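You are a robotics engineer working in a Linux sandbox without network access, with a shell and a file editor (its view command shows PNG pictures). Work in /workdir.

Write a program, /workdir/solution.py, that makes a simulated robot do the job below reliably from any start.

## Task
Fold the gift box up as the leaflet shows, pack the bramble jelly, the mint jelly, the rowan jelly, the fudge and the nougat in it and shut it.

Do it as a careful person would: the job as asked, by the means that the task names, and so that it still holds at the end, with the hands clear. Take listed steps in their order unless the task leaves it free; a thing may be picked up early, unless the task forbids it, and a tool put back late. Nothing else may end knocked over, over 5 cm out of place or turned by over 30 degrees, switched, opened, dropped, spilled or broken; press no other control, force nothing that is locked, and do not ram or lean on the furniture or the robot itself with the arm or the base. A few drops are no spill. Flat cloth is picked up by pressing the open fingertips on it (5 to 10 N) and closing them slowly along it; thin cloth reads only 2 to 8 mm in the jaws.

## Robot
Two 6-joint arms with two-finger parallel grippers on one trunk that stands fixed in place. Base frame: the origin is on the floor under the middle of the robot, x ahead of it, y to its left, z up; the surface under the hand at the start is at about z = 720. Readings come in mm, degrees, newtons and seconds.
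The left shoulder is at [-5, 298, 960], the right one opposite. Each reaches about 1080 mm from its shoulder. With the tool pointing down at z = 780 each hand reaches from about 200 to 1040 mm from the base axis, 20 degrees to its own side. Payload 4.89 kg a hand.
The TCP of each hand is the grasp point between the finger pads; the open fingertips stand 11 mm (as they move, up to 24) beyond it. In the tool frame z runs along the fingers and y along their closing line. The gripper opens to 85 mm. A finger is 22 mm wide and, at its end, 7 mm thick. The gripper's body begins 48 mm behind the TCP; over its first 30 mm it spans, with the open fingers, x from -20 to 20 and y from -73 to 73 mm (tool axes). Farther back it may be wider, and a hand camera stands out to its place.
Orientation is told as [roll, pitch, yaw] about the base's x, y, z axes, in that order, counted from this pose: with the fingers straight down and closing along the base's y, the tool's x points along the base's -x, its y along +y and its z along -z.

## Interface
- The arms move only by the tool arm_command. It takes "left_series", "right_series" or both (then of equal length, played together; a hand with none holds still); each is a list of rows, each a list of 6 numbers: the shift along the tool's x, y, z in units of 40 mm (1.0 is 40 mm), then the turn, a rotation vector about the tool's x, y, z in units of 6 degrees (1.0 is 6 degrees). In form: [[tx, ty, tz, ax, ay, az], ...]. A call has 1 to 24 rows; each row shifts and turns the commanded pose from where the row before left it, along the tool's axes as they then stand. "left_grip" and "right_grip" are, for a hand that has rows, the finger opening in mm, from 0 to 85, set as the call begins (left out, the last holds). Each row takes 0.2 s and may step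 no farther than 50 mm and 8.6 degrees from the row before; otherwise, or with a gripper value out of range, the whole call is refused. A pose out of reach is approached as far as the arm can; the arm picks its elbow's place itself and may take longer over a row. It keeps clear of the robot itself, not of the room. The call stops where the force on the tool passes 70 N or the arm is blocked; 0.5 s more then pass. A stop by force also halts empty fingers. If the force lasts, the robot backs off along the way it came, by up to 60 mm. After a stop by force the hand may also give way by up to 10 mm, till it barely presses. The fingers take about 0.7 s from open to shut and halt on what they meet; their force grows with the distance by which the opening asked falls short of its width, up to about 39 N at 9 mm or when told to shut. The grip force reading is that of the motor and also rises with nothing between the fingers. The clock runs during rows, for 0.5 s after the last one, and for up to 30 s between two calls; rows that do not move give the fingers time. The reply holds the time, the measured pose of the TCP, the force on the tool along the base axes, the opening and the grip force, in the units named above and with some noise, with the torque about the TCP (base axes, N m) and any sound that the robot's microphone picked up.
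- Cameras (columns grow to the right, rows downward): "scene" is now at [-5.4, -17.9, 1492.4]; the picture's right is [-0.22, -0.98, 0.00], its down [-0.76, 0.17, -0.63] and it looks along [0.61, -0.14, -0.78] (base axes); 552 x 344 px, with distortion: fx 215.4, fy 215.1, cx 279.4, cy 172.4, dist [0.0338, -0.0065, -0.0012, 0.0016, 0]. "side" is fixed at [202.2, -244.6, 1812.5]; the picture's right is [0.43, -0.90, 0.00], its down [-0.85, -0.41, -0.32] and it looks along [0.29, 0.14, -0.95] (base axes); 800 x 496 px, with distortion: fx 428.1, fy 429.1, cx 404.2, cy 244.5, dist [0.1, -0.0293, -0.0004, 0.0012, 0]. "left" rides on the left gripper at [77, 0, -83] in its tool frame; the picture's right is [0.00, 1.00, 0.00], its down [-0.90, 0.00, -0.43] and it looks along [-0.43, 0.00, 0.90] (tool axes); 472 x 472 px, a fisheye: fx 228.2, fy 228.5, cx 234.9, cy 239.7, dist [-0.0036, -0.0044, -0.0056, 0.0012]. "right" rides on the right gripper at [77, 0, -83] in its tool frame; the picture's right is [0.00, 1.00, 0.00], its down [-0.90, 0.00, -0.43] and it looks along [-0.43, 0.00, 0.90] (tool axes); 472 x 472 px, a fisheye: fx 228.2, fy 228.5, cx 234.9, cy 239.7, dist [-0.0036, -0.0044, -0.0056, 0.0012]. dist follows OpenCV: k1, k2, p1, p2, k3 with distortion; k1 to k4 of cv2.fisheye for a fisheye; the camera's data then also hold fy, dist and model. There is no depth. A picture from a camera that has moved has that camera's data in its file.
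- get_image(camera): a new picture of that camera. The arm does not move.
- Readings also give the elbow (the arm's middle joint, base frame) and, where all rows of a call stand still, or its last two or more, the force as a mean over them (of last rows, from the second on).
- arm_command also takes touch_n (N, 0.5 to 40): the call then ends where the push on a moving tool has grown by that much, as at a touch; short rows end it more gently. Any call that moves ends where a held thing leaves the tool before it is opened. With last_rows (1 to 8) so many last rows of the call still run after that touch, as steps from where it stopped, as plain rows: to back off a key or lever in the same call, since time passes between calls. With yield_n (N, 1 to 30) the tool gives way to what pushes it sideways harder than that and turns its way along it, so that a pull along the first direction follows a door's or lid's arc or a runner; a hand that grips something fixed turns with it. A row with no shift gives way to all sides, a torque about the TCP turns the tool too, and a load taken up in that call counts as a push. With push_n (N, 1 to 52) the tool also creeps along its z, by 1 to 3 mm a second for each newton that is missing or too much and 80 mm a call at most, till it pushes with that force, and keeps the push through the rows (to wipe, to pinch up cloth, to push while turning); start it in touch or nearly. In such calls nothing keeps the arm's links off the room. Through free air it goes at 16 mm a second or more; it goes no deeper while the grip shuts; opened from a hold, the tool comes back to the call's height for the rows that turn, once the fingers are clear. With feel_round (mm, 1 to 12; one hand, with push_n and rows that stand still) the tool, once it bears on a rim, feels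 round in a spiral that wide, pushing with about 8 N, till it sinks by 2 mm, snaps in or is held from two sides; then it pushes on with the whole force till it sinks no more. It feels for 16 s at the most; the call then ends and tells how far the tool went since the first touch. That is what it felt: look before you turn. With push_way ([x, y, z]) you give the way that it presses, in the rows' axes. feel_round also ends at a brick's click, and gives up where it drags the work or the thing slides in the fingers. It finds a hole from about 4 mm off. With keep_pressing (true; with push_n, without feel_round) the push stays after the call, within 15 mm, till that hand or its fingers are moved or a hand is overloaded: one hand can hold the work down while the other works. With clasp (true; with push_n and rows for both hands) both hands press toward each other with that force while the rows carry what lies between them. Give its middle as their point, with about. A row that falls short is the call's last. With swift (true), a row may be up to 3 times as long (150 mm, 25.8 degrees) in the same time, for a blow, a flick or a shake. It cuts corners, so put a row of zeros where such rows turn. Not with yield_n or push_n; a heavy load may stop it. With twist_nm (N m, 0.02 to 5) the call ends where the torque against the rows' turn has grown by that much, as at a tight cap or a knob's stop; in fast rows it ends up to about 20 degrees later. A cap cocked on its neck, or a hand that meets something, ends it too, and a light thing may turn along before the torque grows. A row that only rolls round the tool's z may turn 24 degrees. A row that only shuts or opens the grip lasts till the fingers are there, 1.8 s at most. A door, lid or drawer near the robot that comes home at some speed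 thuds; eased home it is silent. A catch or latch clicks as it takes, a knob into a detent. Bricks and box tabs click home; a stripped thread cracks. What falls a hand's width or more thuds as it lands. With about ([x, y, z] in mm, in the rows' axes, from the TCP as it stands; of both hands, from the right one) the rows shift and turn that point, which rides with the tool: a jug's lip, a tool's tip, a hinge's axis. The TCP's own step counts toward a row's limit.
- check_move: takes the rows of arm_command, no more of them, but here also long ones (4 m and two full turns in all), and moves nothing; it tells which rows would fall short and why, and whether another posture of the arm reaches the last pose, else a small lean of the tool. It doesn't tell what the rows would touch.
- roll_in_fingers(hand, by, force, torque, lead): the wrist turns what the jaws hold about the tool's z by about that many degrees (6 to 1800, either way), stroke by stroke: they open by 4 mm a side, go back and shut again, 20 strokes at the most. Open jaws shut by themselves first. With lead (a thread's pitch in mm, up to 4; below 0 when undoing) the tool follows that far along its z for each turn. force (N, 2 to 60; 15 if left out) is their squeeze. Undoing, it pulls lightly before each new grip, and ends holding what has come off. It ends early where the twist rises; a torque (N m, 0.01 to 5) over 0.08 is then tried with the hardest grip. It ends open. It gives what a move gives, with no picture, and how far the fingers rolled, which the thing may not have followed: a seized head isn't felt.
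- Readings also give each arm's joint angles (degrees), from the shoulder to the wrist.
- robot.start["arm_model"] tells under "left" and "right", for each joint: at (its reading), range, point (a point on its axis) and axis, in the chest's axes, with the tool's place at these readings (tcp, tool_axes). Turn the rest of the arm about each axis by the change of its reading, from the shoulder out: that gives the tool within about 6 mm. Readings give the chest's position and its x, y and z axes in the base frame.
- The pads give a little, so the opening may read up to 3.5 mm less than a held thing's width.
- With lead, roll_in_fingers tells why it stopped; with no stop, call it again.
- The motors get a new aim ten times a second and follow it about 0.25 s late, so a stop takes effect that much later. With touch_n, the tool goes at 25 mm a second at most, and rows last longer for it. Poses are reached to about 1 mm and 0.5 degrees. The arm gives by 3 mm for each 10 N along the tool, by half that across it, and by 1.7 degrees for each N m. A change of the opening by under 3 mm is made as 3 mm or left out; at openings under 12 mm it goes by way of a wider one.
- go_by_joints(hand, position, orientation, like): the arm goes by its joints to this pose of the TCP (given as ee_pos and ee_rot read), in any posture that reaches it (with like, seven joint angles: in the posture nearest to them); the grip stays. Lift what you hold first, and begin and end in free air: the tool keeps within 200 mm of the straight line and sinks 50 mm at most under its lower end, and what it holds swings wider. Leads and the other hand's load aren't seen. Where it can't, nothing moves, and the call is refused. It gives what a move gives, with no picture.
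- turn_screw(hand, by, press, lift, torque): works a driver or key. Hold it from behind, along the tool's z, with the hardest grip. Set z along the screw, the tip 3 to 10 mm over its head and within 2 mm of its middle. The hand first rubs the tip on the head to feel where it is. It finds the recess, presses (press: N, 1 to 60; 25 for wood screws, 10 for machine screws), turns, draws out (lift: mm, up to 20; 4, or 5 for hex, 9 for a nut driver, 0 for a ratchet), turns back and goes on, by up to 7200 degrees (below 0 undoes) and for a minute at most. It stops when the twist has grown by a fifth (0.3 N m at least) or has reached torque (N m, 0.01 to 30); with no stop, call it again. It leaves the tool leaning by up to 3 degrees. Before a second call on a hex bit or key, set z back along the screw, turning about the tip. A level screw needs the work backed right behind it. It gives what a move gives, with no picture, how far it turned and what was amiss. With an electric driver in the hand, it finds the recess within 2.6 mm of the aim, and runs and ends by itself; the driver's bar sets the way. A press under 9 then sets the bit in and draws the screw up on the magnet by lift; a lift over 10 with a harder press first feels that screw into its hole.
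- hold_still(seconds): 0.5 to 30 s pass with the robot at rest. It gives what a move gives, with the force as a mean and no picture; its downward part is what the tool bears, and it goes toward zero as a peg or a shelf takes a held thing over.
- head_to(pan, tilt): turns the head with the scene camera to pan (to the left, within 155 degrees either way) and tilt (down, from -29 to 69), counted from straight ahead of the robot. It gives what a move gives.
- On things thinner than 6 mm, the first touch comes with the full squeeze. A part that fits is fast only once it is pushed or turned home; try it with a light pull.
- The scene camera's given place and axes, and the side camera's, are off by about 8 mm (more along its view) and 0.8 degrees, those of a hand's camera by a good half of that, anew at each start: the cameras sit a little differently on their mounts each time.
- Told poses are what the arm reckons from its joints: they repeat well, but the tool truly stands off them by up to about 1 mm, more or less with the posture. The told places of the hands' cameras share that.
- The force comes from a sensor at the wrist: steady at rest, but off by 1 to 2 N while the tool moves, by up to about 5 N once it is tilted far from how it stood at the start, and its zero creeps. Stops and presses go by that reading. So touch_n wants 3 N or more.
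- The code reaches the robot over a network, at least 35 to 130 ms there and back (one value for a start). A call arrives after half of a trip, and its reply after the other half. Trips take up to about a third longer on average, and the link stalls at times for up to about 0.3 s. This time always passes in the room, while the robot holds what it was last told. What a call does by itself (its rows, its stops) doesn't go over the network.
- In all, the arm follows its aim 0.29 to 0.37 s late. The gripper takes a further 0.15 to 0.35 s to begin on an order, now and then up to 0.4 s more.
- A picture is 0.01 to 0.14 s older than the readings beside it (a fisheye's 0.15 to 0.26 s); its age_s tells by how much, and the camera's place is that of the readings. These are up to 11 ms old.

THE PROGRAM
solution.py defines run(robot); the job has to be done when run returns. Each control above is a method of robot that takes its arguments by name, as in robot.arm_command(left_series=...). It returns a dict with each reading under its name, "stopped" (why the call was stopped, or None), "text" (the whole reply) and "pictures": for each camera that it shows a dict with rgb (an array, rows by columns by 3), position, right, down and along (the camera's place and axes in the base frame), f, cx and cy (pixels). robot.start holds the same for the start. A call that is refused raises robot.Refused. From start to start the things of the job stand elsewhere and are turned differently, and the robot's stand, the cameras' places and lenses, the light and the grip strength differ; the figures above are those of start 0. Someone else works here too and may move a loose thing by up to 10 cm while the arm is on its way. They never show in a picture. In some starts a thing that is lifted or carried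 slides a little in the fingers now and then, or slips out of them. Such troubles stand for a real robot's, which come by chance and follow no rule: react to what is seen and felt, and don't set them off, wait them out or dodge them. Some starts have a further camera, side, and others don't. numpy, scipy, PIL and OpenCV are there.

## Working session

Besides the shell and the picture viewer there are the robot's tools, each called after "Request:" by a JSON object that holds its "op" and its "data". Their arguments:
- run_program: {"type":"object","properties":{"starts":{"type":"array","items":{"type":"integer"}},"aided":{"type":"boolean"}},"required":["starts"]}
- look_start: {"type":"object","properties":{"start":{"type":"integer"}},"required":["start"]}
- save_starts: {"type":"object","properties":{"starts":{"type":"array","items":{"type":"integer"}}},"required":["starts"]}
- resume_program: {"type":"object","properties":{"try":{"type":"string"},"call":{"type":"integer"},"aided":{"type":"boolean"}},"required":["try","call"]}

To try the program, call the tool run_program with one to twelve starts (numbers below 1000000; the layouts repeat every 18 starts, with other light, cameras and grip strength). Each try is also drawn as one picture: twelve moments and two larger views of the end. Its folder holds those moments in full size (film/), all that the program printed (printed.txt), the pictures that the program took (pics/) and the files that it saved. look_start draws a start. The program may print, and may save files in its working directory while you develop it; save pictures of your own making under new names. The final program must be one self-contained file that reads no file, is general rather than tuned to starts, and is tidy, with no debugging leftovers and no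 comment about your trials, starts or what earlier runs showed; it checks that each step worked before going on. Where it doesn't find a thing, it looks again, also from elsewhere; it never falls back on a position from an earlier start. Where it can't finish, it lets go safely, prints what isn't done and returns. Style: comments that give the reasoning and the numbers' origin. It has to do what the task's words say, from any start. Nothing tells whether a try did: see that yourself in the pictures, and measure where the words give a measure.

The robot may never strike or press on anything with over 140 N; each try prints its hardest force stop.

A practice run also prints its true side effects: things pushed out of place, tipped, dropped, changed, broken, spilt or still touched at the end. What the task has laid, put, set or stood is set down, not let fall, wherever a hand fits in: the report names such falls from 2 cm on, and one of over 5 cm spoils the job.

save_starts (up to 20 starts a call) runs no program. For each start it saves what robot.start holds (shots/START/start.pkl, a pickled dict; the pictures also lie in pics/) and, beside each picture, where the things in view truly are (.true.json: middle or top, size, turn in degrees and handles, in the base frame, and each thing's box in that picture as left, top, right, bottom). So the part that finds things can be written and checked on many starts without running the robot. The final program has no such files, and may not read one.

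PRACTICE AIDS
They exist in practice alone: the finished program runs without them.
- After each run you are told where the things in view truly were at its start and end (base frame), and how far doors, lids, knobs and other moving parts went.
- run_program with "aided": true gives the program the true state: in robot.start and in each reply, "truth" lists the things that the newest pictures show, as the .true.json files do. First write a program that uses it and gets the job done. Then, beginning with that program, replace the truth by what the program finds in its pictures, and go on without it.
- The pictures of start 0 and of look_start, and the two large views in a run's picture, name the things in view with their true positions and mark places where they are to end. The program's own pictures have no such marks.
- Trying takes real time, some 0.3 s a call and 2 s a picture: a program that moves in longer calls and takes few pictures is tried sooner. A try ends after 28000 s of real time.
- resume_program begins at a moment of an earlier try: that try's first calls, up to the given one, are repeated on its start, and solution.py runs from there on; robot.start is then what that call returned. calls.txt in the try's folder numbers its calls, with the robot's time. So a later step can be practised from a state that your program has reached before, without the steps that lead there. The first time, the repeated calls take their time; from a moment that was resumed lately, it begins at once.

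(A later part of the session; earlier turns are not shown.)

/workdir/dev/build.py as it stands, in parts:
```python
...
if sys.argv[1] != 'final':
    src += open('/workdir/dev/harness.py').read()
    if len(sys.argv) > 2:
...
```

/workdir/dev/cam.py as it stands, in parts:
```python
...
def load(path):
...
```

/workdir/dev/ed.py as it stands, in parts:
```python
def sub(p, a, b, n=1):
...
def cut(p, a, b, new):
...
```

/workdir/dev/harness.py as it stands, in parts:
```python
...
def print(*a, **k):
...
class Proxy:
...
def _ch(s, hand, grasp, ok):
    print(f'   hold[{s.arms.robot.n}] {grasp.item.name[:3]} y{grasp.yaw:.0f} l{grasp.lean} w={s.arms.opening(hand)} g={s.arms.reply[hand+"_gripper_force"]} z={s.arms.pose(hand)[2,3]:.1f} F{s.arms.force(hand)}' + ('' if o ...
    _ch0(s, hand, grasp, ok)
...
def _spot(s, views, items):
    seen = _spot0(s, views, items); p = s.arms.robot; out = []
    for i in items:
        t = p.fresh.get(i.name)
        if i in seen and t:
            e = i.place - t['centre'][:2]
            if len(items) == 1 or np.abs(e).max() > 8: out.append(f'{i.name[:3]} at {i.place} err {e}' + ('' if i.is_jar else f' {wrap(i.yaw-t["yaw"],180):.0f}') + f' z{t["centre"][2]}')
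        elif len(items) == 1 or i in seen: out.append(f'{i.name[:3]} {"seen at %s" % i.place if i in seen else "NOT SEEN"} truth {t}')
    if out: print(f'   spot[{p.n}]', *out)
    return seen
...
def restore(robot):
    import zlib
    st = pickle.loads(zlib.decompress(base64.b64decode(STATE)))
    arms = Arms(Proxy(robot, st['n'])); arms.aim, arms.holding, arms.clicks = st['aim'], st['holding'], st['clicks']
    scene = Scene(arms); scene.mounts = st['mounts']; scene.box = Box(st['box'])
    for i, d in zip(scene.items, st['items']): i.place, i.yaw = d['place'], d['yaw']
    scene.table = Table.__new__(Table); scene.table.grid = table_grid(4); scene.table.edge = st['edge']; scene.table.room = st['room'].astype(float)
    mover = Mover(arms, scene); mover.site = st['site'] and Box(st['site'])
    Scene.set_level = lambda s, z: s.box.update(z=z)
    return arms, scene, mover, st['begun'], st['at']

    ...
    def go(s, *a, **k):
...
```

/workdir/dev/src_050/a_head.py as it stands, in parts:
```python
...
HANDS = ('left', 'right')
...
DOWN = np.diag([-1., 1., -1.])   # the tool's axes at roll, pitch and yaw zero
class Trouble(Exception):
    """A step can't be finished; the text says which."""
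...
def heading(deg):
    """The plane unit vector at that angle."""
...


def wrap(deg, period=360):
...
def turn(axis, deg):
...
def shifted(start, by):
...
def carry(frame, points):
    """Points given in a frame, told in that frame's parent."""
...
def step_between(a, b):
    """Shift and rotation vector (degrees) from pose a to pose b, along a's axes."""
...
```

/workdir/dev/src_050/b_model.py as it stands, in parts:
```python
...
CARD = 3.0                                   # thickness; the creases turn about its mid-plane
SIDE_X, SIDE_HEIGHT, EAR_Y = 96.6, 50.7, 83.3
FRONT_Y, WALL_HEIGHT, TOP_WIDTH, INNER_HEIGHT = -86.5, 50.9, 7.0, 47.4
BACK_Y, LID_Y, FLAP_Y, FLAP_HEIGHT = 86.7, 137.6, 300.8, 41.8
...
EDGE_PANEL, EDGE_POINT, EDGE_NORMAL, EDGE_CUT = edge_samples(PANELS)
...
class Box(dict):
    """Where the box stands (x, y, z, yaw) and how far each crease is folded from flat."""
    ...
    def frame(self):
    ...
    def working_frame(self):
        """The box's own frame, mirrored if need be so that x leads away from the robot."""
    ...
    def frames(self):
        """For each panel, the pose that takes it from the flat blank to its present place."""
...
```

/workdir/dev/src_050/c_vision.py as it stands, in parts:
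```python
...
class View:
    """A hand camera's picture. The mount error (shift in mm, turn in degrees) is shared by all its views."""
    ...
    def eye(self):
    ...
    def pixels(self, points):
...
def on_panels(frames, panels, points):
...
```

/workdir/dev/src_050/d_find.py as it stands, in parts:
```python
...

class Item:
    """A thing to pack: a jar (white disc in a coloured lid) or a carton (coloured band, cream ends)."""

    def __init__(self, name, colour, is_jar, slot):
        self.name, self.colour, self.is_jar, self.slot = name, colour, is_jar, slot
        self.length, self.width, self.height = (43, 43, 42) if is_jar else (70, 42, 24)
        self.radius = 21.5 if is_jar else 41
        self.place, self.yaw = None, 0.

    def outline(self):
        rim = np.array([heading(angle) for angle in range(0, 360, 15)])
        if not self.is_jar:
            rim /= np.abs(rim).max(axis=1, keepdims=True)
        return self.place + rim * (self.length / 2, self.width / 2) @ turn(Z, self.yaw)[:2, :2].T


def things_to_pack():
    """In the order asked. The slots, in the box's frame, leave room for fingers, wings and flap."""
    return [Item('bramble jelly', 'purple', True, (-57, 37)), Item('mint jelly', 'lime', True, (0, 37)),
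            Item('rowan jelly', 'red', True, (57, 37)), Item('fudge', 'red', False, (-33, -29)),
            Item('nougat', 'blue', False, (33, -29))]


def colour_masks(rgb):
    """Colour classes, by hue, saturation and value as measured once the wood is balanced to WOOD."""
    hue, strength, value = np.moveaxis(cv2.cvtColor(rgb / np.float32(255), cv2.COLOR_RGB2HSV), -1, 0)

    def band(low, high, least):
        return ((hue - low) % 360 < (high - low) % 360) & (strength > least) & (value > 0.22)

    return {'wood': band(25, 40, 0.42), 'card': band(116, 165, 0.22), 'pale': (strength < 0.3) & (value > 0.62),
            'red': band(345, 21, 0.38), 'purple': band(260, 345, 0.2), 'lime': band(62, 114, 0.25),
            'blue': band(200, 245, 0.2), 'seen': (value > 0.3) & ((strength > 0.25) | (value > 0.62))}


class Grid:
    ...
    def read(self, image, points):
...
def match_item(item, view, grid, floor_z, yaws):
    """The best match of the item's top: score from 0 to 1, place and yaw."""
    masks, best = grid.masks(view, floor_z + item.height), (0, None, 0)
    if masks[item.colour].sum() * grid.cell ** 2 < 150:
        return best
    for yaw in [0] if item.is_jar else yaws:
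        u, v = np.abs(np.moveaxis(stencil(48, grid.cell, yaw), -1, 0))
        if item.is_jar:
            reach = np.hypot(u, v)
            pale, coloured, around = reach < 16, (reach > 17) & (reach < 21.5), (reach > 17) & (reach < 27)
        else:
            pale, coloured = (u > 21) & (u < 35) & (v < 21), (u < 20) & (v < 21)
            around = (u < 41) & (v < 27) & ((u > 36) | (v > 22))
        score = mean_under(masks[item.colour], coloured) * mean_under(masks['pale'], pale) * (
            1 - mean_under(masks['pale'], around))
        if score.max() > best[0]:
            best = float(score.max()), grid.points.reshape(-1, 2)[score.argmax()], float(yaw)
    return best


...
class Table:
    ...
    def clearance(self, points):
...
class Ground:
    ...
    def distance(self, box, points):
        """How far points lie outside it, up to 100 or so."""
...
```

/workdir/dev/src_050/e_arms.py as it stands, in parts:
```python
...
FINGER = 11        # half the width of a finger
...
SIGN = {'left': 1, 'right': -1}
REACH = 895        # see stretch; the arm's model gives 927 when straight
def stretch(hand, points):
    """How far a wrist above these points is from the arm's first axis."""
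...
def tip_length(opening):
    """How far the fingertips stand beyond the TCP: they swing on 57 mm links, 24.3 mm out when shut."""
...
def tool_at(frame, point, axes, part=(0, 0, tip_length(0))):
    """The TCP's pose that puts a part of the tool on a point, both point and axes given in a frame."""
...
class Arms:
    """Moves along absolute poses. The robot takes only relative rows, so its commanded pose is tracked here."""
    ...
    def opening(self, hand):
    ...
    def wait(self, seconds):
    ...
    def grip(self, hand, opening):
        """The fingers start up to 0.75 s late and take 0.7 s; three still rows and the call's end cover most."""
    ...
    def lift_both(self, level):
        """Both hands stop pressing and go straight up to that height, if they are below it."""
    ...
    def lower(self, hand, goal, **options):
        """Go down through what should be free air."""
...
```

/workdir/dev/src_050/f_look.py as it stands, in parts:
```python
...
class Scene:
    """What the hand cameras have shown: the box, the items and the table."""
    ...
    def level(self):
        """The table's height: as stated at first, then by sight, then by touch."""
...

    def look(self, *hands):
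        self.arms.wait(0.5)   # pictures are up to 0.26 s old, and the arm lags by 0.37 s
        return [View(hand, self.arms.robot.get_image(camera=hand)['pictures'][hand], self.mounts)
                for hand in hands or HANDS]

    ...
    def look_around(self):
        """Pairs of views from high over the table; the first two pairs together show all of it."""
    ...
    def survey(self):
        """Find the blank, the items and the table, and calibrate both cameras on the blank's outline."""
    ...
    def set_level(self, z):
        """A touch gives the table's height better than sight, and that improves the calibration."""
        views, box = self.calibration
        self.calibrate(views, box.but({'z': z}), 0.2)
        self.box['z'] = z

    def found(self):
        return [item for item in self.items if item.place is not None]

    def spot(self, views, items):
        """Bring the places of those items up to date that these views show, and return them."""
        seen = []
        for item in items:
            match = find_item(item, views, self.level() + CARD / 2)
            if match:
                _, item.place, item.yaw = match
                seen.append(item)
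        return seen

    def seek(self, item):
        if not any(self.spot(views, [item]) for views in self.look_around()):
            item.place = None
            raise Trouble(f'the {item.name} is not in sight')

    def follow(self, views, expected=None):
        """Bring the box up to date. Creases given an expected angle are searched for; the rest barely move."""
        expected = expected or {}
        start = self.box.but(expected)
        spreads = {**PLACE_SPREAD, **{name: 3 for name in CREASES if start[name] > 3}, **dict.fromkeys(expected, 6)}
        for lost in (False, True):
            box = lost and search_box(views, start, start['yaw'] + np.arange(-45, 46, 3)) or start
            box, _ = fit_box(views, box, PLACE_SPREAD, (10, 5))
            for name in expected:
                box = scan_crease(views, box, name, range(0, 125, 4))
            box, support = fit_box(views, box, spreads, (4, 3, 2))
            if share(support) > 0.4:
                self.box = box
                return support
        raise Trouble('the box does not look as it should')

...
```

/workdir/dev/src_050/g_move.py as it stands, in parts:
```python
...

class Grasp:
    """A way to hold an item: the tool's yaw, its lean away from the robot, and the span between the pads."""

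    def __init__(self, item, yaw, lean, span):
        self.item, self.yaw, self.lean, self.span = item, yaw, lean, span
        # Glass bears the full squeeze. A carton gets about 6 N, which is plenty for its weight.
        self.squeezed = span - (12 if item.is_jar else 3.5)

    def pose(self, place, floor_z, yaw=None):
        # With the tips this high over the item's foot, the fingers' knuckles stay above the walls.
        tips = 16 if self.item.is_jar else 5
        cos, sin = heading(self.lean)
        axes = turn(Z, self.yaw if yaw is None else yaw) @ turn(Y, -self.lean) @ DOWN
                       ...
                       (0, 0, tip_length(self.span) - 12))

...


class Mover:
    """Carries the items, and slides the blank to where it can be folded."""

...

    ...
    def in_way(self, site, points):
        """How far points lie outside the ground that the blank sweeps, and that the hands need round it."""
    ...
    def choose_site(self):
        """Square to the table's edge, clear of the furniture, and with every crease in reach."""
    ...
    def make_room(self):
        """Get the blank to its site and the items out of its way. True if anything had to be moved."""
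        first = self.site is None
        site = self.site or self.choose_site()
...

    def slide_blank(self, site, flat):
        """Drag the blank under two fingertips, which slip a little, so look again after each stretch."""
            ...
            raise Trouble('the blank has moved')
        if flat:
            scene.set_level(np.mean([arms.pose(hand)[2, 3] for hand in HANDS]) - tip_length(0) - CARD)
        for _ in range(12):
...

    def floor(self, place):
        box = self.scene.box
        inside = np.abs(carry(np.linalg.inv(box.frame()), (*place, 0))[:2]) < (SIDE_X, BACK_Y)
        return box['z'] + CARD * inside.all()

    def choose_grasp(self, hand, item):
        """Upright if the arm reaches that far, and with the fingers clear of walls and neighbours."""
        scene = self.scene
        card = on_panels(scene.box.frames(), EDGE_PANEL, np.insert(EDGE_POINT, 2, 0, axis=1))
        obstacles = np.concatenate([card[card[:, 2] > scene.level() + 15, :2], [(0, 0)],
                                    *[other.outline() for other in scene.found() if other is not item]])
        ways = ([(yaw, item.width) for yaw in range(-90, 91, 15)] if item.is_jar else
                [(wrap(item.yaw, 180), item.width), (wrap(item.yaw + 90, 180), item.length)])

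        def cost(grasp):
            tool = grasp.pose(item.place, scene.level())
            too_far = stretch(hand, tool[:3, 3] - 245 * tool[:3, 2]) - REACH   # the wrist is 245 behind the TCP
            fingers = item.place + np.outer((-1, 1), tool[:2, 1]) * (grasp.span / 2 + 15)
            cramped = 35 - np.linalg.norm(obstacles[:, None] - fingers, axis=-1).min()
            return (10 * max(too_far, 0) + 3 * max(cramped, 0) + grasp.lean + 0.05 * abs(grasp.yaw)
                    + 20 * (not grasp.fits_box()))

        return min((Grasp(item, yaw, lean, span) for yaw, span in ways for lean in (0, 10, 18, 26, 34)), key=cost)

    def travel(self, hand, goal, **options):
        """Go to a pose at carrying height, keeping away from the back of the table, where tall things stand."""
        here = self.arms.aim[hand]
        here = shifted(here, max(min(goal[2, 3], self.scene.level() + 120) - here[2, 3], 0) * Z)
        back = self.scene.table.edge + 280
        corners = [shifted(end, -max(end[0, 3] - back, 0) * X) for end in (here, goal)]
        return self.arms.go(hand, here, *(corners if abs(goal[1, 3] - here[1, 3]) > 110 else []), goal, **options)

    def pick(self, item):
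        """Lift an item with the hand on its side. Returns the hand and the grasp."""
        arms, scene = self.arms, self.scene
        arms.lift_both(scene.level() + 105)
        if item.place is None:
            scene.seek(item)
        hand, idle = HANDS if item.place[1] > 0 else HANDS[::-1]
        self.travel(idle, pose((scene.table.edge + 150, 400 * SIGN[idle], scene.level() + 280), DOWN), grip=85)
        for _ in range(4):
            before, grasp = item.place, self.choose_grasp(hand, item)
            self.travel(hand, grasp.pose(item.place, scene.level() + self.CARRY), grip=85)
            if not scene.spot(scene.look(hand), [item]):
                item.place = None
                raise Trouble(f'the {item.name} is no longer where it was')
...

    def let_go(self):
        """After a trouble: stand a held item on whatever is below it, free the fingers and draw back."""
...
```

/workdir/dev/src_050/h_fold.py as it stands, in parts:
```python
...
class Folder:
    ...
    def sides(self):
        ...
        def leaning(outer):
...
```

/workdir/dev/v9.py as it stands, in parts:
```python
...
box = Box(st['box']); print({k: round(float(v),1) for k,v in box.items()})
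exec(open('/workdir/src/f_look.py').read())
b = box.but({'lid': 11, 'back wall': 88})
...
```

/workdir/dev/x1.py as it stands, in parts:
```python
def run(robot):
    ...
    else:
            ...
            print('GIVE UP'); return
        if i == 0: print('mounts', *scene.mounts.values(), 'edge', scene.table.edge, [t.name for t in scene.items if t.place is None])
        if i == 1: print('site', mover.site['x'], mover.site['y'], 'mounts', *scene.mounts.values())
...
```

```bash
cd /workdir && cat > /tmp/e.py <<'E'
exec(open('/workdir/dev/ed.py').read())
cut('src/d_find.py','class Item:','def things_to_pack','''class Item:
    """A thing to pack: a glass jar (white disc in a coloured lid) or a cream carton (coloured label on top)."""

    def __init__(self, name, colour, is_jar, slot):
        self.name, self.colour, self.is_jar, self.slot = name, colour, is_jar, slot
        self.size = np.array((43, 43, 42) if is_jar else (70, 42, 24))
        self.radius = 21.5 if is_jar else 41
        self.frame = None   # at its middle, with z toward its top
        self.lost = False   # it has been out of the hand's control, and may lie anywhere and anyhow

    @property
    def place(self):
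        return self.frame[:2, 3]

    def stand(self, place, yaw, floor_z):
        self.frame = pose((*place, floor_z + self.size[2] / 2), turn(Z, yaw))

    def upright(self):
        return self.frame[2, 2] > 0.97

    def outline(self):
        """Points round its top and its foot, as seen from above."""
        rim = np.array([heading(angle) for angle in range(0, 360, 15)])
        if not self.is_jar:
            rim /= np.abs(rim).max(axis=1, keepdims=True)
        return carry(self.frame, np.vstack([np.insert(rim, 2, z, axis=1) for z in (-1, 1)]) * self.size / 2)[:, :2]


''')
sub('src/d_find.py',"'pale': (strength < 0.3) & (value > 0.62)","'pale': (strength < 0.36) & (value > 0.6)")
sub('src/d_find.py',"floor_z + item.height)","floor_z + item.size[2])")
sub('src/f_look.py',"if item.place is not None]","if item.frame is not None]")
sub('src/f_look.py',"                _, item.place, item.yaw = match\n","                item.stand(*match[1:], self.floor(match[1]))\n")
sub('src/f_look.py',"    def look(self, *hands):",'''    def floor(self, place):
        """The height that a thing would stand on there."""
        if not self.box:
            return self.level()
        x, y, _ = carry(np.linalg.inv(self.box.frame()), (*place, 0))
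        return self.level() + CARD * (abs(x) < SIDE_X and FRONT_Y < y < FLAP_Y)

    def look(self, *hands):''')
cut('src/g_move.py','class Grasp:','class Mover','''def leaning(yaw, lean):
    """The axes of a tool that closes level, with its fingers leaning away from its camera."""
    return turn(Z, yaw) @ turn(Y, -lean) @ DOWN


class Grasp:
    """A way to take an item and to set it down again.

    The jaws close along the item's axis across. Its top is tilted about that line, to the side that
    the fingers lean to, so a change of the lean between taking and setting down turns it over.
    """

    LEANS = (-55, 35)   # beyond these the wrist or the camera would come too near the table

    def __init__(self, item, across, yaw, lean, end_lean=None):
        self.item, self.across, self.yaw, self.lean = item, across, yaw, lean
        self.span = item.size[across]
        # Glass bears the full squeeze. A carton gets about 6 N, which is plenty for its weight.
        self.squeezed = self.span - (12 if item.is_jar else 3.5)
        top = 1 if across == 2 else 2
        self.section = item.size[[3 - across - top, top]]
        ahead, _, up = item.frame[:3, top] @ turn(Z, yaw)
        self.tilt = round(math.degrees(math.atan2(ahead, up)))
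        self.end_lean = wrap(self.tilt + lean + 10, 90) - 10 if end_lean is None else end_lean
        self.end_tilt = wrap(self.tilt + lean - self.end_lean)
        # The pads go to the item's middle, or as much higher as keeps the tips 5 over its foot. At
        # an upright jar it is 16, so that the fingers' knuckles stay above the walls.
        tips = 16 if item.is_jar and self.fits_box() else 5
        self.middle = (tip_length(self.span) - 12) * Z
        for angle in {lean, self.end_lean}:
            lacking = tips + np.abs(heading(angle)) @ (12, FINGER) - self.depth(angle)
            self.middle = self.middle - max(lacking, 0) * leaning(0, angle)[2]

    def depth(self, lean):
        """How far the item's foot is under its middle when the tool leans like that."""
        return np.abs(heading(self.tilt + self.lean - lean)) @ self.section[::-1] / 2

    def taking(self, lift=0):
        return tool_at(np.eye(4), self.item.frame[:3, 3] + lift * Z, leaning(self.yaw, self.lean), self.middle)

    def setting(self, place, foot_z, yaw):
        return tool_at(np.eye(4), (*place, foot_z + self.depth(self.end_lean)), leaning(yaw, self.end_lean),
                       self.middle)

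    def ends_upright(self):
        return self.across != 2 and self.end_tilt == 0

    def fits_box(self):
        return self.ends_upright() and self.end_lean == 0 and self.across == 1


''')
cut('src/g_move.py','    def floor(self, place):','    def let_go','''    def choose_grasp(self, hand, item):
        """With the fingers clear of walls and neighbours, and upright if the arm reaches that far.

        An item that lies wrong way up in a free lane gets a quarter turn.
        """
        scene = self.scene
        card = on_panels(scene.box.frames(), EDGE_PANEL, np.insert(EDGE_POINT, 2, 0, axis=1))
        obstacles = np.concatenate([card[card[:, 2] > scene.level() + 15, :2], [(0, 0)],
                                    *[other.outline() for other in scene.found() if other is not item]])
        if item.is_jar and abs(item.frame[2, 2]) > 0.97:
            ways = [(1, yaw) for yaw in range(-90, 91, 15)]
        else:
            ways = [(across, wrap(math.degrees(math.atan2(y, x)) - 90, 180))
                    for across, (x, y, z) in enumerate(item.frame[:3, :3].T) if abs(z) < 0.6]
        for across, yaw in sorted(ways, key=lambda way: abs(way[1])):
            tilt = Grasp(item, across, yaw, 0).tilt
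            if across != 2 and abs(yaw) < 20 and tilt in (90, -90, 180, -180) and self.lane_lack(hand, item.place, item) < 40:
                return Grasp(item, across, yaw, *Grasp.LEANS[::1 if tilt == 90 else -1])

        def cost(grasp):
            tool = grasp.taking()
            too_far = stretch(hand, tool[:3, 3] - 245 * tool[:3, 2]) - REACH   # the wrist is 245 behind the TCP
            fingers = item.place + np.outer((-1, 1), tool[:2, 1]) * (grasp.span / 2 + 15)
            cramped = 35 - np.linalg.norm(obstacles[:, None] - fingers, axis=-1).min()
            return (10 * max(too_far, 0) + 3 * max(cramped, 0) + grasp.lean + 0.05 * abs(grasp.yaw)
                    + 20 * (not grasp.fits_box()) + 30 * (grasp.across == 2) + 200 * abs(item.frame[2, grasp.across]))

        return min((Grasp(item, *way, lean) for way in ways for lean in (0, 10, 18, 26, 34)), key=cost)

    def travel(self, hand, goal, **options):
        """Go to a pose at carrying height, keeping away from the back of the table, where tall things stand."""
        here = self.arms.aim[hand]
        here = shifted(here, max(min(goal[2, 3], self.scene.level() + 120) - here[2, 3], 0) * Z)
        back = self.scene.table.edge + 280
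        far = abs(goal[1, 3] - here[1, 3]) > 110
        corners = [shifted(end, -max(end[0, 3] - back, 0) * far * X) for end in (here, goal)]
        if np.linalg.norm(step_between(here, goal)[1]) > 120:
            # The short way round could lead through the last joint's end stop.
            corners.insert(1, pose((corners[0][:3, 3] + corners[1][:3, 3]) / 2, DOWN))
        return self.arms.go(hand, here, *corners, goal, **options)

    def pick(self, item):
        """Lift an item with the hand on its side. Returns the hand and the grasp."""
        arms, scene = self.arms, self.scene
        arms.lift_both(scene.level() + 105)
        if item.lost or item.frame is None:
            scene.seek(item)
        hand, idle = HANDS if item.place[1] > 0 else HANDS[::-1]
        self.travel(idle, pose((scene.table.edge + 150, 400 * SIGN[idle], scene.level() + 280), DOWN), grip=85)
        if item.lost or not item.upright():
            scene.examine(hand, item)
        item.lost = True
        for _ in range(4):
            before, grasp = item.place, self.choose_grasp(hand, item)
            self.travel(hand, grasp.taking(self.CARRY), grip=85)
            if not scene.stands(item):
                break
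            if not scene.spot(scene.look(hand), [item]):
                raise Trouble(f'the {item.name} is no longer where it was')
            if np.linalg.norm(item.place - before) < 12:
                break
        grasp = self.choose_grasp(hand, item)
        arms.go(hand, grasp.taking(2 * grasp.depth(grasp.lean) + 8), grip=min(grasp.span + 22, 85))
        arms.lower(hand, grasp.taking())
        arms.grip(hand, grasp.squeezed)
        arms.wait(0.5)
        self.check_hold(hand, grasp, True)
        self.loaded = hand
        self.check_hold(hand, grasp, arms.go(hand, grasp.taking(10), grasp.taking(self.CARRY), step=15, loaded=True))
        return hand, grasp

    def check_hold(self, hand, grasp, unstopped):
        if not unstopped or not grasp.squeezed + 1.2 < self.arms.opening(hand) < grasp.span + 4:
            self.loaded = None
            raise Trouble(f'the {grasp.item.name} is not in the fingers')

    def bring(self, hand, grasp, place, yaw):
        goal = grasp.setting(place, self.scene.level() + self.CARRY, yaw)
        self.check_hold(hand, grasp, self.travel(hand, goal, loaded=True))

    def set_down(self, hand, grasp, place, yaw):
        """Lower the item by touch, since it may have slid down in the fingers, and let go of it."""
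        arms, scene, item = self.arms, self.scene, grasp.item

        def over(height):
            return grasp.setting(place, scene.floor(place) + height, yaw)

        if arms.go(hand, over(14), step=5, touch_n=5, loaded=True):
            arms.go(hand, over(-3), step=2, touch_n=4, loaded=True)
        self.check_hold(hand, grasp, True)
        if arms.pose(hand)[2, 3] > over(20)[2, 3]:
            raise Trouble(f'the {item.name} met something on its way down')
        arms.grip(hand, grasp.span + 9)
        self.loaded, item.frame = None, over(0) @ np.linalg.inv(grasp.taking()) @ item.frame
        arms.go(hand, over(self.CARRY), step=15)
        arms.grip(hand, 85)
        if grasp.ends_upright():
            arms.go(hand, pose(arms.aim[hand][:3, 3], leaning(yaw, max(grasp.end_lean, 0))))
            if not scene.spot(scene.look(hand), [item]) or np.linalg.norm(item.place - place) > 12:
                raise Trouble(f'the {item.name} does not stand where it was put')
        item.lost = False

    def lack(self, hand, spots, item):
        """By how much in all these spots are too near to something, or too far for an upright hand."""
        scene = self.scene
        lacks = [130 - scene.table.clearance(spots), scene.table.edge + 70 - spots[..., 0],
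                 stretch(hand, spots) - (REACH - 30), 100 - SIGN[hand] * spots[..., 1],
                 item.radius + 25 - self.in_way(self.site, spots),
                 *[item.radius + other.radius + 50 - np.linalg.norm(spots - other.place, axis=-1)
                   for other in scene.found() if other is not item]]
        return np.maximum(lacks, 0).sum(axis=0)

    def lane_lack(self, hand, spots, item):
        """The same for the ground that a hand lies over while it turns the item, on the far side."""
        return sum(self.lack(hand, spots + (ahead, 0), item) for ahead in (0, 100, 200))

    def park(self, hand, grasp):
        """Set the held item on the nearest free spot. One that isn't upright goes into a lane, ready to be turned."""
        item, spots = grasp.item, self.scene.table.grid.points[::2, ::2].reshape(-1, 2)
        plain = grasp.ends_upright() and grasp.end_lean == grasp.lean
        lack = (self.lack if plain else self.lane_lack)(hand, spots, item)
        spot = spots[np.argmin(20 * lack + np.linalg.norm(spots - item.place, axis=1))]
        yaw = grasp.yaw if plain else math.copysign(90, grasp.yaw) * (grasp.across == 2)
        self.bring(hand, grasp, spot, yaw)
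        self.set_down(hand, grasp, spot, yaw)

    def take(self, item, suits):
        """Pick an item, and set it down and pick it anew till the grasp suits."""
        for _ in range(6):
            hand, grasp = self.pick(item)
            if suits(grasp):
                return hand, grasp
            self.park(hand, grasp)
        raise Trouble(f'the {item.name} does not come to stand upright')

    def put_aside(self, item):
        self.park(*self.take(item, Grasp.ends_upright))

    def slot(self, item):
        return carry(self.scene.box.working_frame(), (*item.slot, 0))[:2]

    def pack(self, item):
        scene = self.scene
        hand, grasp = self.take(item, Grasp.fits_box)
        for _ in range(4):
            # The fingers stand where the row leaves room: before and behind a jar, beside a carton.
            place = self.slot(item)
            yaw = wrap(scene.box['yaw'], 180) + (0 if item.is_jar else math.copysign(90, grasp.yaw))
            self.bring(hand, grasp, place, yaw)
            scene.follow(scene.look())
            if np.linalg.norm(self.slot(item) - place) < 2.5:
                break
        self.set_down(hand, grasp, place, yaw)

''')
cut('src/g_move.py','        first = self.site is None','    def slide_blank','''        self.site = self.site or self.choose_site()
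        blockers = self.blockers(self.site)
        for item in blockers:
            self.put_aside(item)
        shift, spin = self.scene.box.distance(self.site)
        if self.scene.calibration or shift > 25 or spin > 8:
            self.slide_blank(self.site)
            return True
        return bool(blockers)

''')
sub('src/g_move.py','def slide_blank(self, site, flat):','def slide_blank(self, site):')
sub('src/g_move.py','        if flat:\n','        if scene.calibration:\n')
sub('src/f_look.py',"        self.box['z'] = z\n","        self.box['z'], self.calibration = z, None\n")
cut('src/f_look.py','    def seek(self, item):','    def follow(self','''    def stands(self, item):
        return item.upright() and item.frame[2, 3] - item.size[2] / 2 < self.floor(item.place) + 8

    def seek(self, item):
        if not any(self.spot(views, [item]) for views in self.look_around()):
            raise Trouble(f'the {item.name} is not in sight')

    def look_closely(self, hand, place):
        """Views of a place from four sides."""
        views = []
        for yaw, side in ((0, (-40, 0)), (-50, (-30, 60)), (0, (130, 0)), (50, (-30, -60))):
            self.arms.go(hand, pose((*place + side, self.level() + 130), turn(Z, yaw) @ DOWN), grip=85)
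            views += self.look(hand)
        return views

    def examine(self, hand, item):
        pass

''')
sub('dev/harness.py',"i.place, i.yaw = d['place'], d['yaw']","""
        if 'frame' in d: i.frame, i.lost = d['frame'], d['lost']
        elif d['place'] is not None: i.stand(d['place'], d['yaw'], scene.floor(d['place']))""")
sub('dev/harness.py',"    Scene.set_level = lambda s, z: s.box.update(z=z)\n","    Scene.set_level = lambda s, z: (s.box.update(z=z), setattr(s, 'calibration', None)); scene.calibration = st['at'] == 1\n")
sub('dev/harness.py','wrap(i.yaw-t["yaw"],180)','wrap(math.degrees(math.atan2(i.frame[1,0],i.frame[0,0]))-t["yaw"],180)')
sub('dev/harness.py',"y{grasp.yaw:.0f} l{grasp.lean}","a{grasp.across} y{grasp.yaw:.0f} l{grasp.lean}>{grasp.end_lean:.0f} t{grasp.tilt}")
sub('dev/harness.py',"if t.place is None]","if t.frame is None]")
E
python3 /tmp/e.py
cat > dev/x4.py <<'E'

# data: turn items through their resting poses and take close views
def run(robot):
    arms = Arms(Proxy(robot)); scene = Scene(arms); mover = Mover(arms, scene); p = arms.robot
    scene.survey(); mover.site = Box(scene.box); data = []
    cg0 = Mover.choose_grasp
    def record(hand, item):
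        views = scene.look_closely(hand, item.place)
        data.append(dict(name=item.name, frame=item.frame, truth=p.fresh.get(item.name), pics=[(v.hand, v.lens) for v in views], mounts=scene.mounts, box=dict(scene.box), edge=scene.table.edge, room=scene.table.room.astype(np.float16), items=[dict(i.__dict__) for i in scene.items]))
        print('REC', len(data) - 1, item.name, item.frame[:3, 3], item.frame[:3, 2], p.fresh.get(item.name)); pickle.dump(data, open('data.pkl', 'wb'))
    for item in scene.items:
        try:
            for across in ((1,) if item.is_jar else (1, 0)):
                Mover.choose_grasp = cg0
                hand, g = mover.take(item, lambda g: g.lean == 0)
                spots = scene.table.grid.points[::2, ::2].reshape(-1, 2); lack = mover.lane_lack(hand, spots, item)
                spot = spots[np.argmin(20 * lack + np.linalg.norm(spots - item.place, axis=1))]; print('spot', spot, lack.min())
                yaw = 0 if g.across == across else math.copysign(90, g.yaw)
                mover.bring(hand, g, spot, yaw); mover.set_down(hand, g, spot, yaw)
                for k in range(4):
                    Mover.choose_grasp = lambda s, h, i: Grasp(i, across, 0, *((35, -55) if item.colour != 'lime' and across else (-55, 35)))
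                    mover.park(*mover.pick(item))
                    if k < 3: record(hand, item)
        except (Trouble, robot.Refused) as e:
            print('TROUBLE', e, [f'{f.name}:{f.lineno}' for f in traceback.extract_tb(e.__traceback__)][1:]); mover.let_go()
E
python3 dev/build.py x4
```

```text
Traceback (most recent call last):
  File "/tmp/e.py", line 289, in <module>
    sub('dev/harness.py',"if t.place is None]","if t.frame is None]")
    ~~~^^^^^^^^^^^^^^^^^^^^^^^^^^^^^^^^^^^^^^^^^^^^^^^^^^^^^^^^^^^^^^
  File "<string>", line 2, in sub
AssertionError: ('/workdir/dev/harness.py', 'if t.place is None]')
```

Request:
{"op": "run_program", "data": {"starts": [6], "aided": true}}

```text
start 6: the program ran to its end; ended at 1326 s after 850 calls; force stops 0; side effects: none; picture: runs/051_start6/film.png
truly, at the start (base frame, mm): gift box middle [799.0, -60.0, 721.0], turned -8.0 degrees; bramble jelly middle [639.0, -256.0, 741.0], turned 76.0 degrees; gift box inside top [800.0, -58.0, 723.0], turned -8.0 degrees; mint jelly middle [701.0, -352.0, 741.0], turned -115.0 degrees; rowan jelly middle [740.0, -453.0, 741.0], turned -149.0 degrees; fudge middle [775.0, 403.0, 732.0], turned -109.0 degrees; nougat middle [899.0, 429.0, 732.0], turned 29.0 degrees; gift box inner wall middle [774.0, -228.0, 721.0], turned to -0.0 degrees (shut 90.0, open 0.0); gift box wall top middle [779.0, -200.0, 721.0], turned to -0.0 degrees (shut 90.0, open 0.0); gift box left front ear middle [662.0, -153.0, 721.0], turned to -0.0 degrees (shut 90.0, open 0.0); gift box left lid wing middle [721.0, 177.0, 721.0], turned to 0.0 degrees (shut 90.0, open 0.0); gift box front wall middle [783.0, -171.0, 721.0], turned to -0.0 degrees (shut 90.0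, open 0.0); gift box lid flap middle [847.0, 258.0, 721.0], turned to 0.0 degrees (shut 90.0, open 0.0); gift box lid middle [832.0, 157.0, 721.0], turned to 0.0 degrees (shut 90.0, open 0.0); gift box left back ear middle [695.0, 68.0, 721.0], turned to 0.0 degrees (shut 90.0, open 0.0); gift box right front ear middle [903.0, -189.0, 721.0], turned to -0.0 degrees (shut 90.0, open 0.0)
truly, at the end (base frame, mm): gift box middle [799.0, -60.0, 721.0], turned -8.0 degrees; bramble jelly middle [688.0, -537.0, 741.0], turned 73.0 degrees; gift box inside top [800.0, -58.0, 723.0], turned -8.0 degrees; mint jelly middle [700.0, -360.0, 741.0], turned -126.0 degrees; rowan jelly middle [725.0, -448.0, 741.0], turned -141.0 degrees; fudge middle [707.0, 559.0, 732.0], turned -90.0 degrees; nougat middle [724.0, 424.0, 732.0], turned 90.0 degrees; gift box lid flap middle [847.0, 258.0, 721.0], turned to 0.0 degrees (shut 90.0, open 0.0); gift box left lid wing middle [721.0, 177.0, 721.0], turned to 0.0 degrees (shut 90.0, open 0.0); gift box lid middle [832.0, 157.0, 721.0], turned to 0.0 degrees (shut 90.0, open 0.0); gift box inner wall middle [774.0, -228.0, 721.0], turned to -0.0 degrees (shut 90.0, open 0.0); gift box wall top middle [779.0, -200.0, 721.0], turned to -0.0 degrees (shut 90.0, open 0.0); gift box front wall middle [783.0, -171.0, 721.0], turned to -0.0 degrees (shut 90.0, open 0.0); gift box left back ear middle [695.0, 68.0, 721.0], turned to 0.0 degrees (shut 90.0, open 0.0); gift box right lid wing middle [943.0, 144.0, 721.0], turned to 0.0 degrees (shut 90.0, open 0.0); gift box left front ear middle [662.0, -153.0, 721.0], turned to -0.0 degrees (shut 90.0, open 0.0)
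truly, parts that move: gift box inner wall turns from 90 (shut) to 0 (open) degrees: -0 at the start, -0 to -0 on the way, -0 at the end; gift box wall top turns from 90 (shut) to 0 (open) degrees: -0 at the start, -0 to -0 on the way, -0 at the end; gift box left front ear turns from 90 (shut) to 0 (open) degrees: -0 at the start, -0 to -0 on the way, -0 at the end; gift box left lid wing turns from 90 (shut) to 0 (open) degrees: 0 at the start, 0 to 0 on the way, 0 at the end; gift box front wall turns from 90 (shut) to 0 (open) degrees: -0 at the start, -0 to -0 on the way, -0 at the end; gift box lid flap turns from 90 (shut) to 0 (open) degrees: 0 at the start, 0 to 0 on the way, 0 at the end; gift box lid turns from 90 (shut) to 0 (open) degrees: 0 at the start, 0 to 0 on the way, 0 at the end; gift box left back ear turns from 90 (shut) to 0 (open) degrees: 0 at the start, 0 to 0 on the way, 0 at the end
```

```bash
cd /workdir && grep -v -E "hold|TOUCH" runs/051_start6/log.txt | cut -c1-220; grep -E "hold|TOUCH" runs/051_start6/log.txt | sed -n 6,22p | cut -c1-150
```

```text
   spot[34] bra at [ 636. -256.] err [-3.  0.] z741.0
spot [ 684. -536.] 0.0
   spot[51] bra at [ 684. -537.] err [-3. -1.] z741.0
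   spot[56] bra at [ 683. -536.] err [-4.  0.] z741.0
   [62] pick:1047 stopped in row 5 (right hand): the held thing left the tool
   spot[69] min at [ 698. -352.] err [-3.  0.] z741.0
spot [ 700. -360.] 0.0
   spot[86] min at [ 700. -361.] err [-4. -1.] z741.0
   spot[91] min at [ 701. -361.] err [-3. -1.] z741.0
REC 0 mint jelly [ 700.  -360.   741.1] [-1.  0.  0.] {'name': 'mint jelly', 'centre': [700.0, -366.0, 742.0], 'size': [43.0, 43.0, 42.0], 'yaw': -90.0, 'tilt': 90, 'foot_top_z': [712.0, 771.0]}
REC 1 mint jelly [ 700.  -360.   740.6] [-0.  0. -1.] {'name': 'mint jelly', 'centre': [700.0, -360.0, 741.0], 'size': [43.0, 43.0, 42.0], 'yaw': -58.0, 'tilt': 180, 'foot_top_z': [720.0, 762.0]}
REC 2 mint jelly [ 700.  -360.   741.1] [ 1.  0. -0.] {'name': 'mint jelly', 'centre': [701.0, -358.0, 742.0], 'size': [43.0, 43.0, 42.0], 'yaw': -90.0, 'tilt': 90, 'foot_top_z': [712.0, 772.0]}
   spot[195] min at [ 695. -360.] err [-5.  0.] z741.0
   spot[200] row at [ 736. -454.] err [-4. -1.] z741.0
spot [ 724. -448.] 0.0
   spot[217] row at [ 725. -448.] err [-3.  0.] z741.0
   spot[222] row at [ 724. -448.] err [-4.  0.] z741.0
REC 3 rowan jelly [ 724.  -448.   741.1] [1. 0. 0.] {'name': 'rowan jelly', 'centre': [724.0, -450.0, 742.0], 'size': [43.0, 43.0, 42.0], 'yaw': -90.0, 'tilt': 90, 'foot_top_z': [712.0, 771.0]}
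REC 4 rowan jelly [ 724.  -448.   740.6] [ 0.  0. -1.] {'name': 'rowan jelly', 'centre': [724.0, -447.0, 741.0], 'size': [43.0, 43.0, 42.0], 'yaw': -37.0, 'tilt': 180, 'foot_top_z': [720.0, 762.0]}
REC 5 rowan jelly [ 724.  -448.   741.1] [-1.  0. -0.] {'name': 'rowan jelly', 'centre': [725.0, -448.0, 742.0], 'size': [43.0, 43.0, 42.0], 'yaw': -90.0, 'tilt': 90, 'foot_top_z': [711.0, 772.0]}
   spot[326] row at [ 721. -448.] err [-4.  0.] z741.0
   spot[331] fud at [773. 402.] err [-2. -1.] 0 z732.0
spot [708. 560.] 0.0
   spot[348] fud at [708. 560.] err [-2.  0.] 0 z732.0
   spot[353] fud at [707. 560.] err [-3.  0.] 0 z732.0
REC 6 fudge [708.  560.  754.6] [1. 0. 0.] {'name': 'fudge', 'centre': [709.0, 560.0, 755.0], 'size': [70.0, 42.0, 24.0], 'yaw': -92.0, 'tilt': 90, 'foot_top_z': [720.0, 790.0]}
REC 7 fudge [708.  560.  731.6] [ 0.  0. -1.] {'name': 'fudge', 'centre': [709.0, 560.0, 732.0], 'size': [70.0, 42.0, 24.0], 'yaw': 0.0, 'tilt': 180, 'foot_top_z': [720.0, 744.0]}
REC 8 fudge [708.  560.  754.6] [-1.  0. -0.] {'name': 'fudge', 'centre': [709.0, 560.0, 755.0], 'size': [70.0, 42.0, 24.0], 'yaw': -94.0, 'tilt': 90, 'foot_top_z': [720.0, 790.0]}
   spot[457] fud at [706. 560.] err [-2.  0.] 0 z732.0
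   spot[462] fud at [706. 560.] err [-2.  0.] 0 z732.0
spot [708. 560.] 0.0
   spot[479] fud at [706. 561.] err [-2. -1.] 0 z732.0
   spot[484] fud at [705. 562.] err [-3.  0.] 0 z732.0
REC 9 fudge [708.  560.  740.6] [-1.  0.  0.] {'name': 'fudge', 'centre': [707.0, 559.0, 741.0], 'size': [70.0, 42.0, 24.0], 'yaw': -90.0, 'tilt': 90, 'foot_top_z': [720.0, 762.0]}
REC 10 fudge [708.  560.  731.6] [-0.  0. -1.] None
REC 11 fudge [708.  560.  740.6] [ 1.  0. -0.] {'name': 'fudge', 'centre': [707.0, 560.0, 741.0], 'size': [70.0, 42.0, 24.0], 'yaw': -90.0, 'tilt': 90, 'foot_top_z': [720.0, 762.0]}
   spot[588] fud at [704. 559.] err [-3.  0.] 0 z732.0
   spot[593] nou at [897. 429.] err [-2.  0.] 1 z732.0
spot [724. 424.] 0.0
   spot[610] nou at [724. 424.] err [-2.  0.] 0 z732.0
   spot[615] nou at [723. 424.] err [-3.  0.] 0 z732.0
REC 12 nougat [724.  424.  754.6] [1. 0. 0.] {'name': 'nougat', 'centre': [724.0, 424.0, 755.0], 'size': [70.0, 42.0, 24.0], 'yaw': -93.0, 'tilt': 90, 'foot_top_z': [720.0, 790.0]}
REC 13 nougat [724.  424.  731.6] [ 0.  0. -1.] {'name': 'nougat', 'centre': [724.0, 424.0, 732.0], 'size': [70.0, 42.0, 24.0], 'yaw': -180.0, 'tilt': 180, 'foot_top_z': [720.0, 744.0]}
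REC 14 nougat [724.  424.  754.6] [-1.  0. -0.] {'name': 'nougat', 'centre': [725.0, 424.0, 755.0], 'size': [70.0, 42.0, 24.0], 'yaw': -98.0, 'tilt': 90, 'foot_top_z': [720.0, 790.0]}
   spot[719] nou at [722. 424.] err [-2.  1.] 0 z732.0
   spot[724] nou at [721. 424.] err [-3.  1.] 0 z732.0
spot [724. 424.] 0.0
   spot[741] nou at [722. 426.] err [-2. -2.] 0 z732.0
   spot[746] nou at [721. 427.] err [-3. -1.] 0 z732.0
REC 15 nougat [724.  424.  740.6] [-1.  0.  0.] {'name': 'nougat', 'centre': [723.0, 425.0, 741.0], 'size': [70.0, 42.0, 24.0], 'yaw': 90.0, 'tilt': 90, 'foot_top_z': [720.0, 762.0]}
REC 16 nougat [724.  424.  731.6] [-0.  0. -1.] {'name': 'nougat', 'centre': [723.0, 425.0, 732.0], 'size': [70.0, 42.0, 24.0], 'yaw': 90.0, 'tilt': 180, 'foot_top_z': [720.0, 744.0]}
REC 17 nougat [724.  424.  740.6] [ 1.  0. -0.] {'name': 'nougat', 'centre': [723.0, 423.0, 741.0], 'size': [70.0, 42.0, 24.0], 'yaw': 90.0, 'tilt': 90, 'foot_top_z': [720.0, 762.0]}
   spot[850] nou at [721. 426.] err [-3.  2.] 0 z732.0
   hold[61] bra a1 y0 l35>-55 t0 w=41.6 g=30.3 z=749.6 F[-0.8  1.1  1.3]
   hold[62] bra a1 y0 l35>-55 t0 w=31.2 g=0.0 z=812.3 F[-0.3  1.  -0.3] STOPPED
TROUBLE the bramble jelly is not in the fingers ['pick:1047', '_ch:1666', 'check_hold:1053']
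   hold[74] min a1 y0 l0>0 t0 w=42.8 g=32.9 z=758.2 F[0.3 0.6 0.7]
   hold[75] min a1 y0 l0>0 t0 w=42.4 g=31.9 z=837.7 F[-0.1  0.7 -1.9]
   hold[76] min a1 y0 l0>0 t0 w=42.4 g=32.8 z=838.3 F[-0.8  0.5 -0.7]
   [78] set_down:1067 stopped in row 9 (right hand): TOUCH
   hold[78] min a1 y0 l0>0 t0 w=42.4 g=31.9 z=758.2 F[0.  0.4 0. ]
   hold[96] min a1 y0 l-55>35 t0 w=42.0 g=31.8 z=747.0 F[-0.3  0.   0.1]
   hold[97] min a1 y0 l-55>35 t0 w=42.0 g=31.5 z=826.8 F[-0.8 -0.4 -1.6]
   hold[98] min a1 y0 l-55>35 t0 w=42.0 g=31.3 z=829.8 F[ 0.2  0.7 -0.8]
   hold[100] min a1 y0 l-55>35 t0 w=42.0 g=31.4 z=746.9 F[-0.1  1.4 -0.5]
   hold[125] min a1 y0 l-55>35 t-90 w=42.8 g=33.1 z=746.9 F[-0.6 -0.1  0.4]
   hold[126] min a1 y0 l-55>35 t-90 w=42.8 g=33.3 z=826.2 F[-0.5 -0.9 -0.9]
   hold[127] min a1 y0 l-55>35 t-90 w=42.8 g=32.4 z=828.5 F[-0.2  0.9 -0.9]
   [129] park:1103>set_down:1067 stopped in row 9 (right hand): TOUCH
   hold[129] min a1 y0 l-55>35 t-90 w=42.8 g=32.8 z=750.7 F[0.4 0.6 0.3]
```

```bash
cd /workdir && cat > /tmp/t.py <<'E'
exec(open('/workdir/dev/v10.py').read())
D=pickle.load(open('/workdir/runs/051_start6/data.pkl','rb'))
rows=[]
for k in (0,1,3,4,6,7,9,12,15):
    d=D[k]; row=[]
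    for h,p in d['pics']:
        v=View(h,p,d['mounts']); c=v.pixels(d['frame'][:3,3]).astype(int)
        im=np.pad(np.clip(v.balanced,0,255),((60,60),(60,60),(0,0)))[c[1]:c[1]+120,c[0]:c[0]+120]
        row.append(cv2.resize(im[...,::-1].astype(np.uint8),(180,180),interpolation=cv2.INTER_CUBIC))
    rows.append(np.hstack(row))
rows.append(rows[0]*0)
cv2.imwrite('/workdir/pics/a.png',np.hstack([np.vstack(rows[:5]),np.vstack(rows[5:])]))
E
python3 /tmp/t.py
```

```text
(no output)
```

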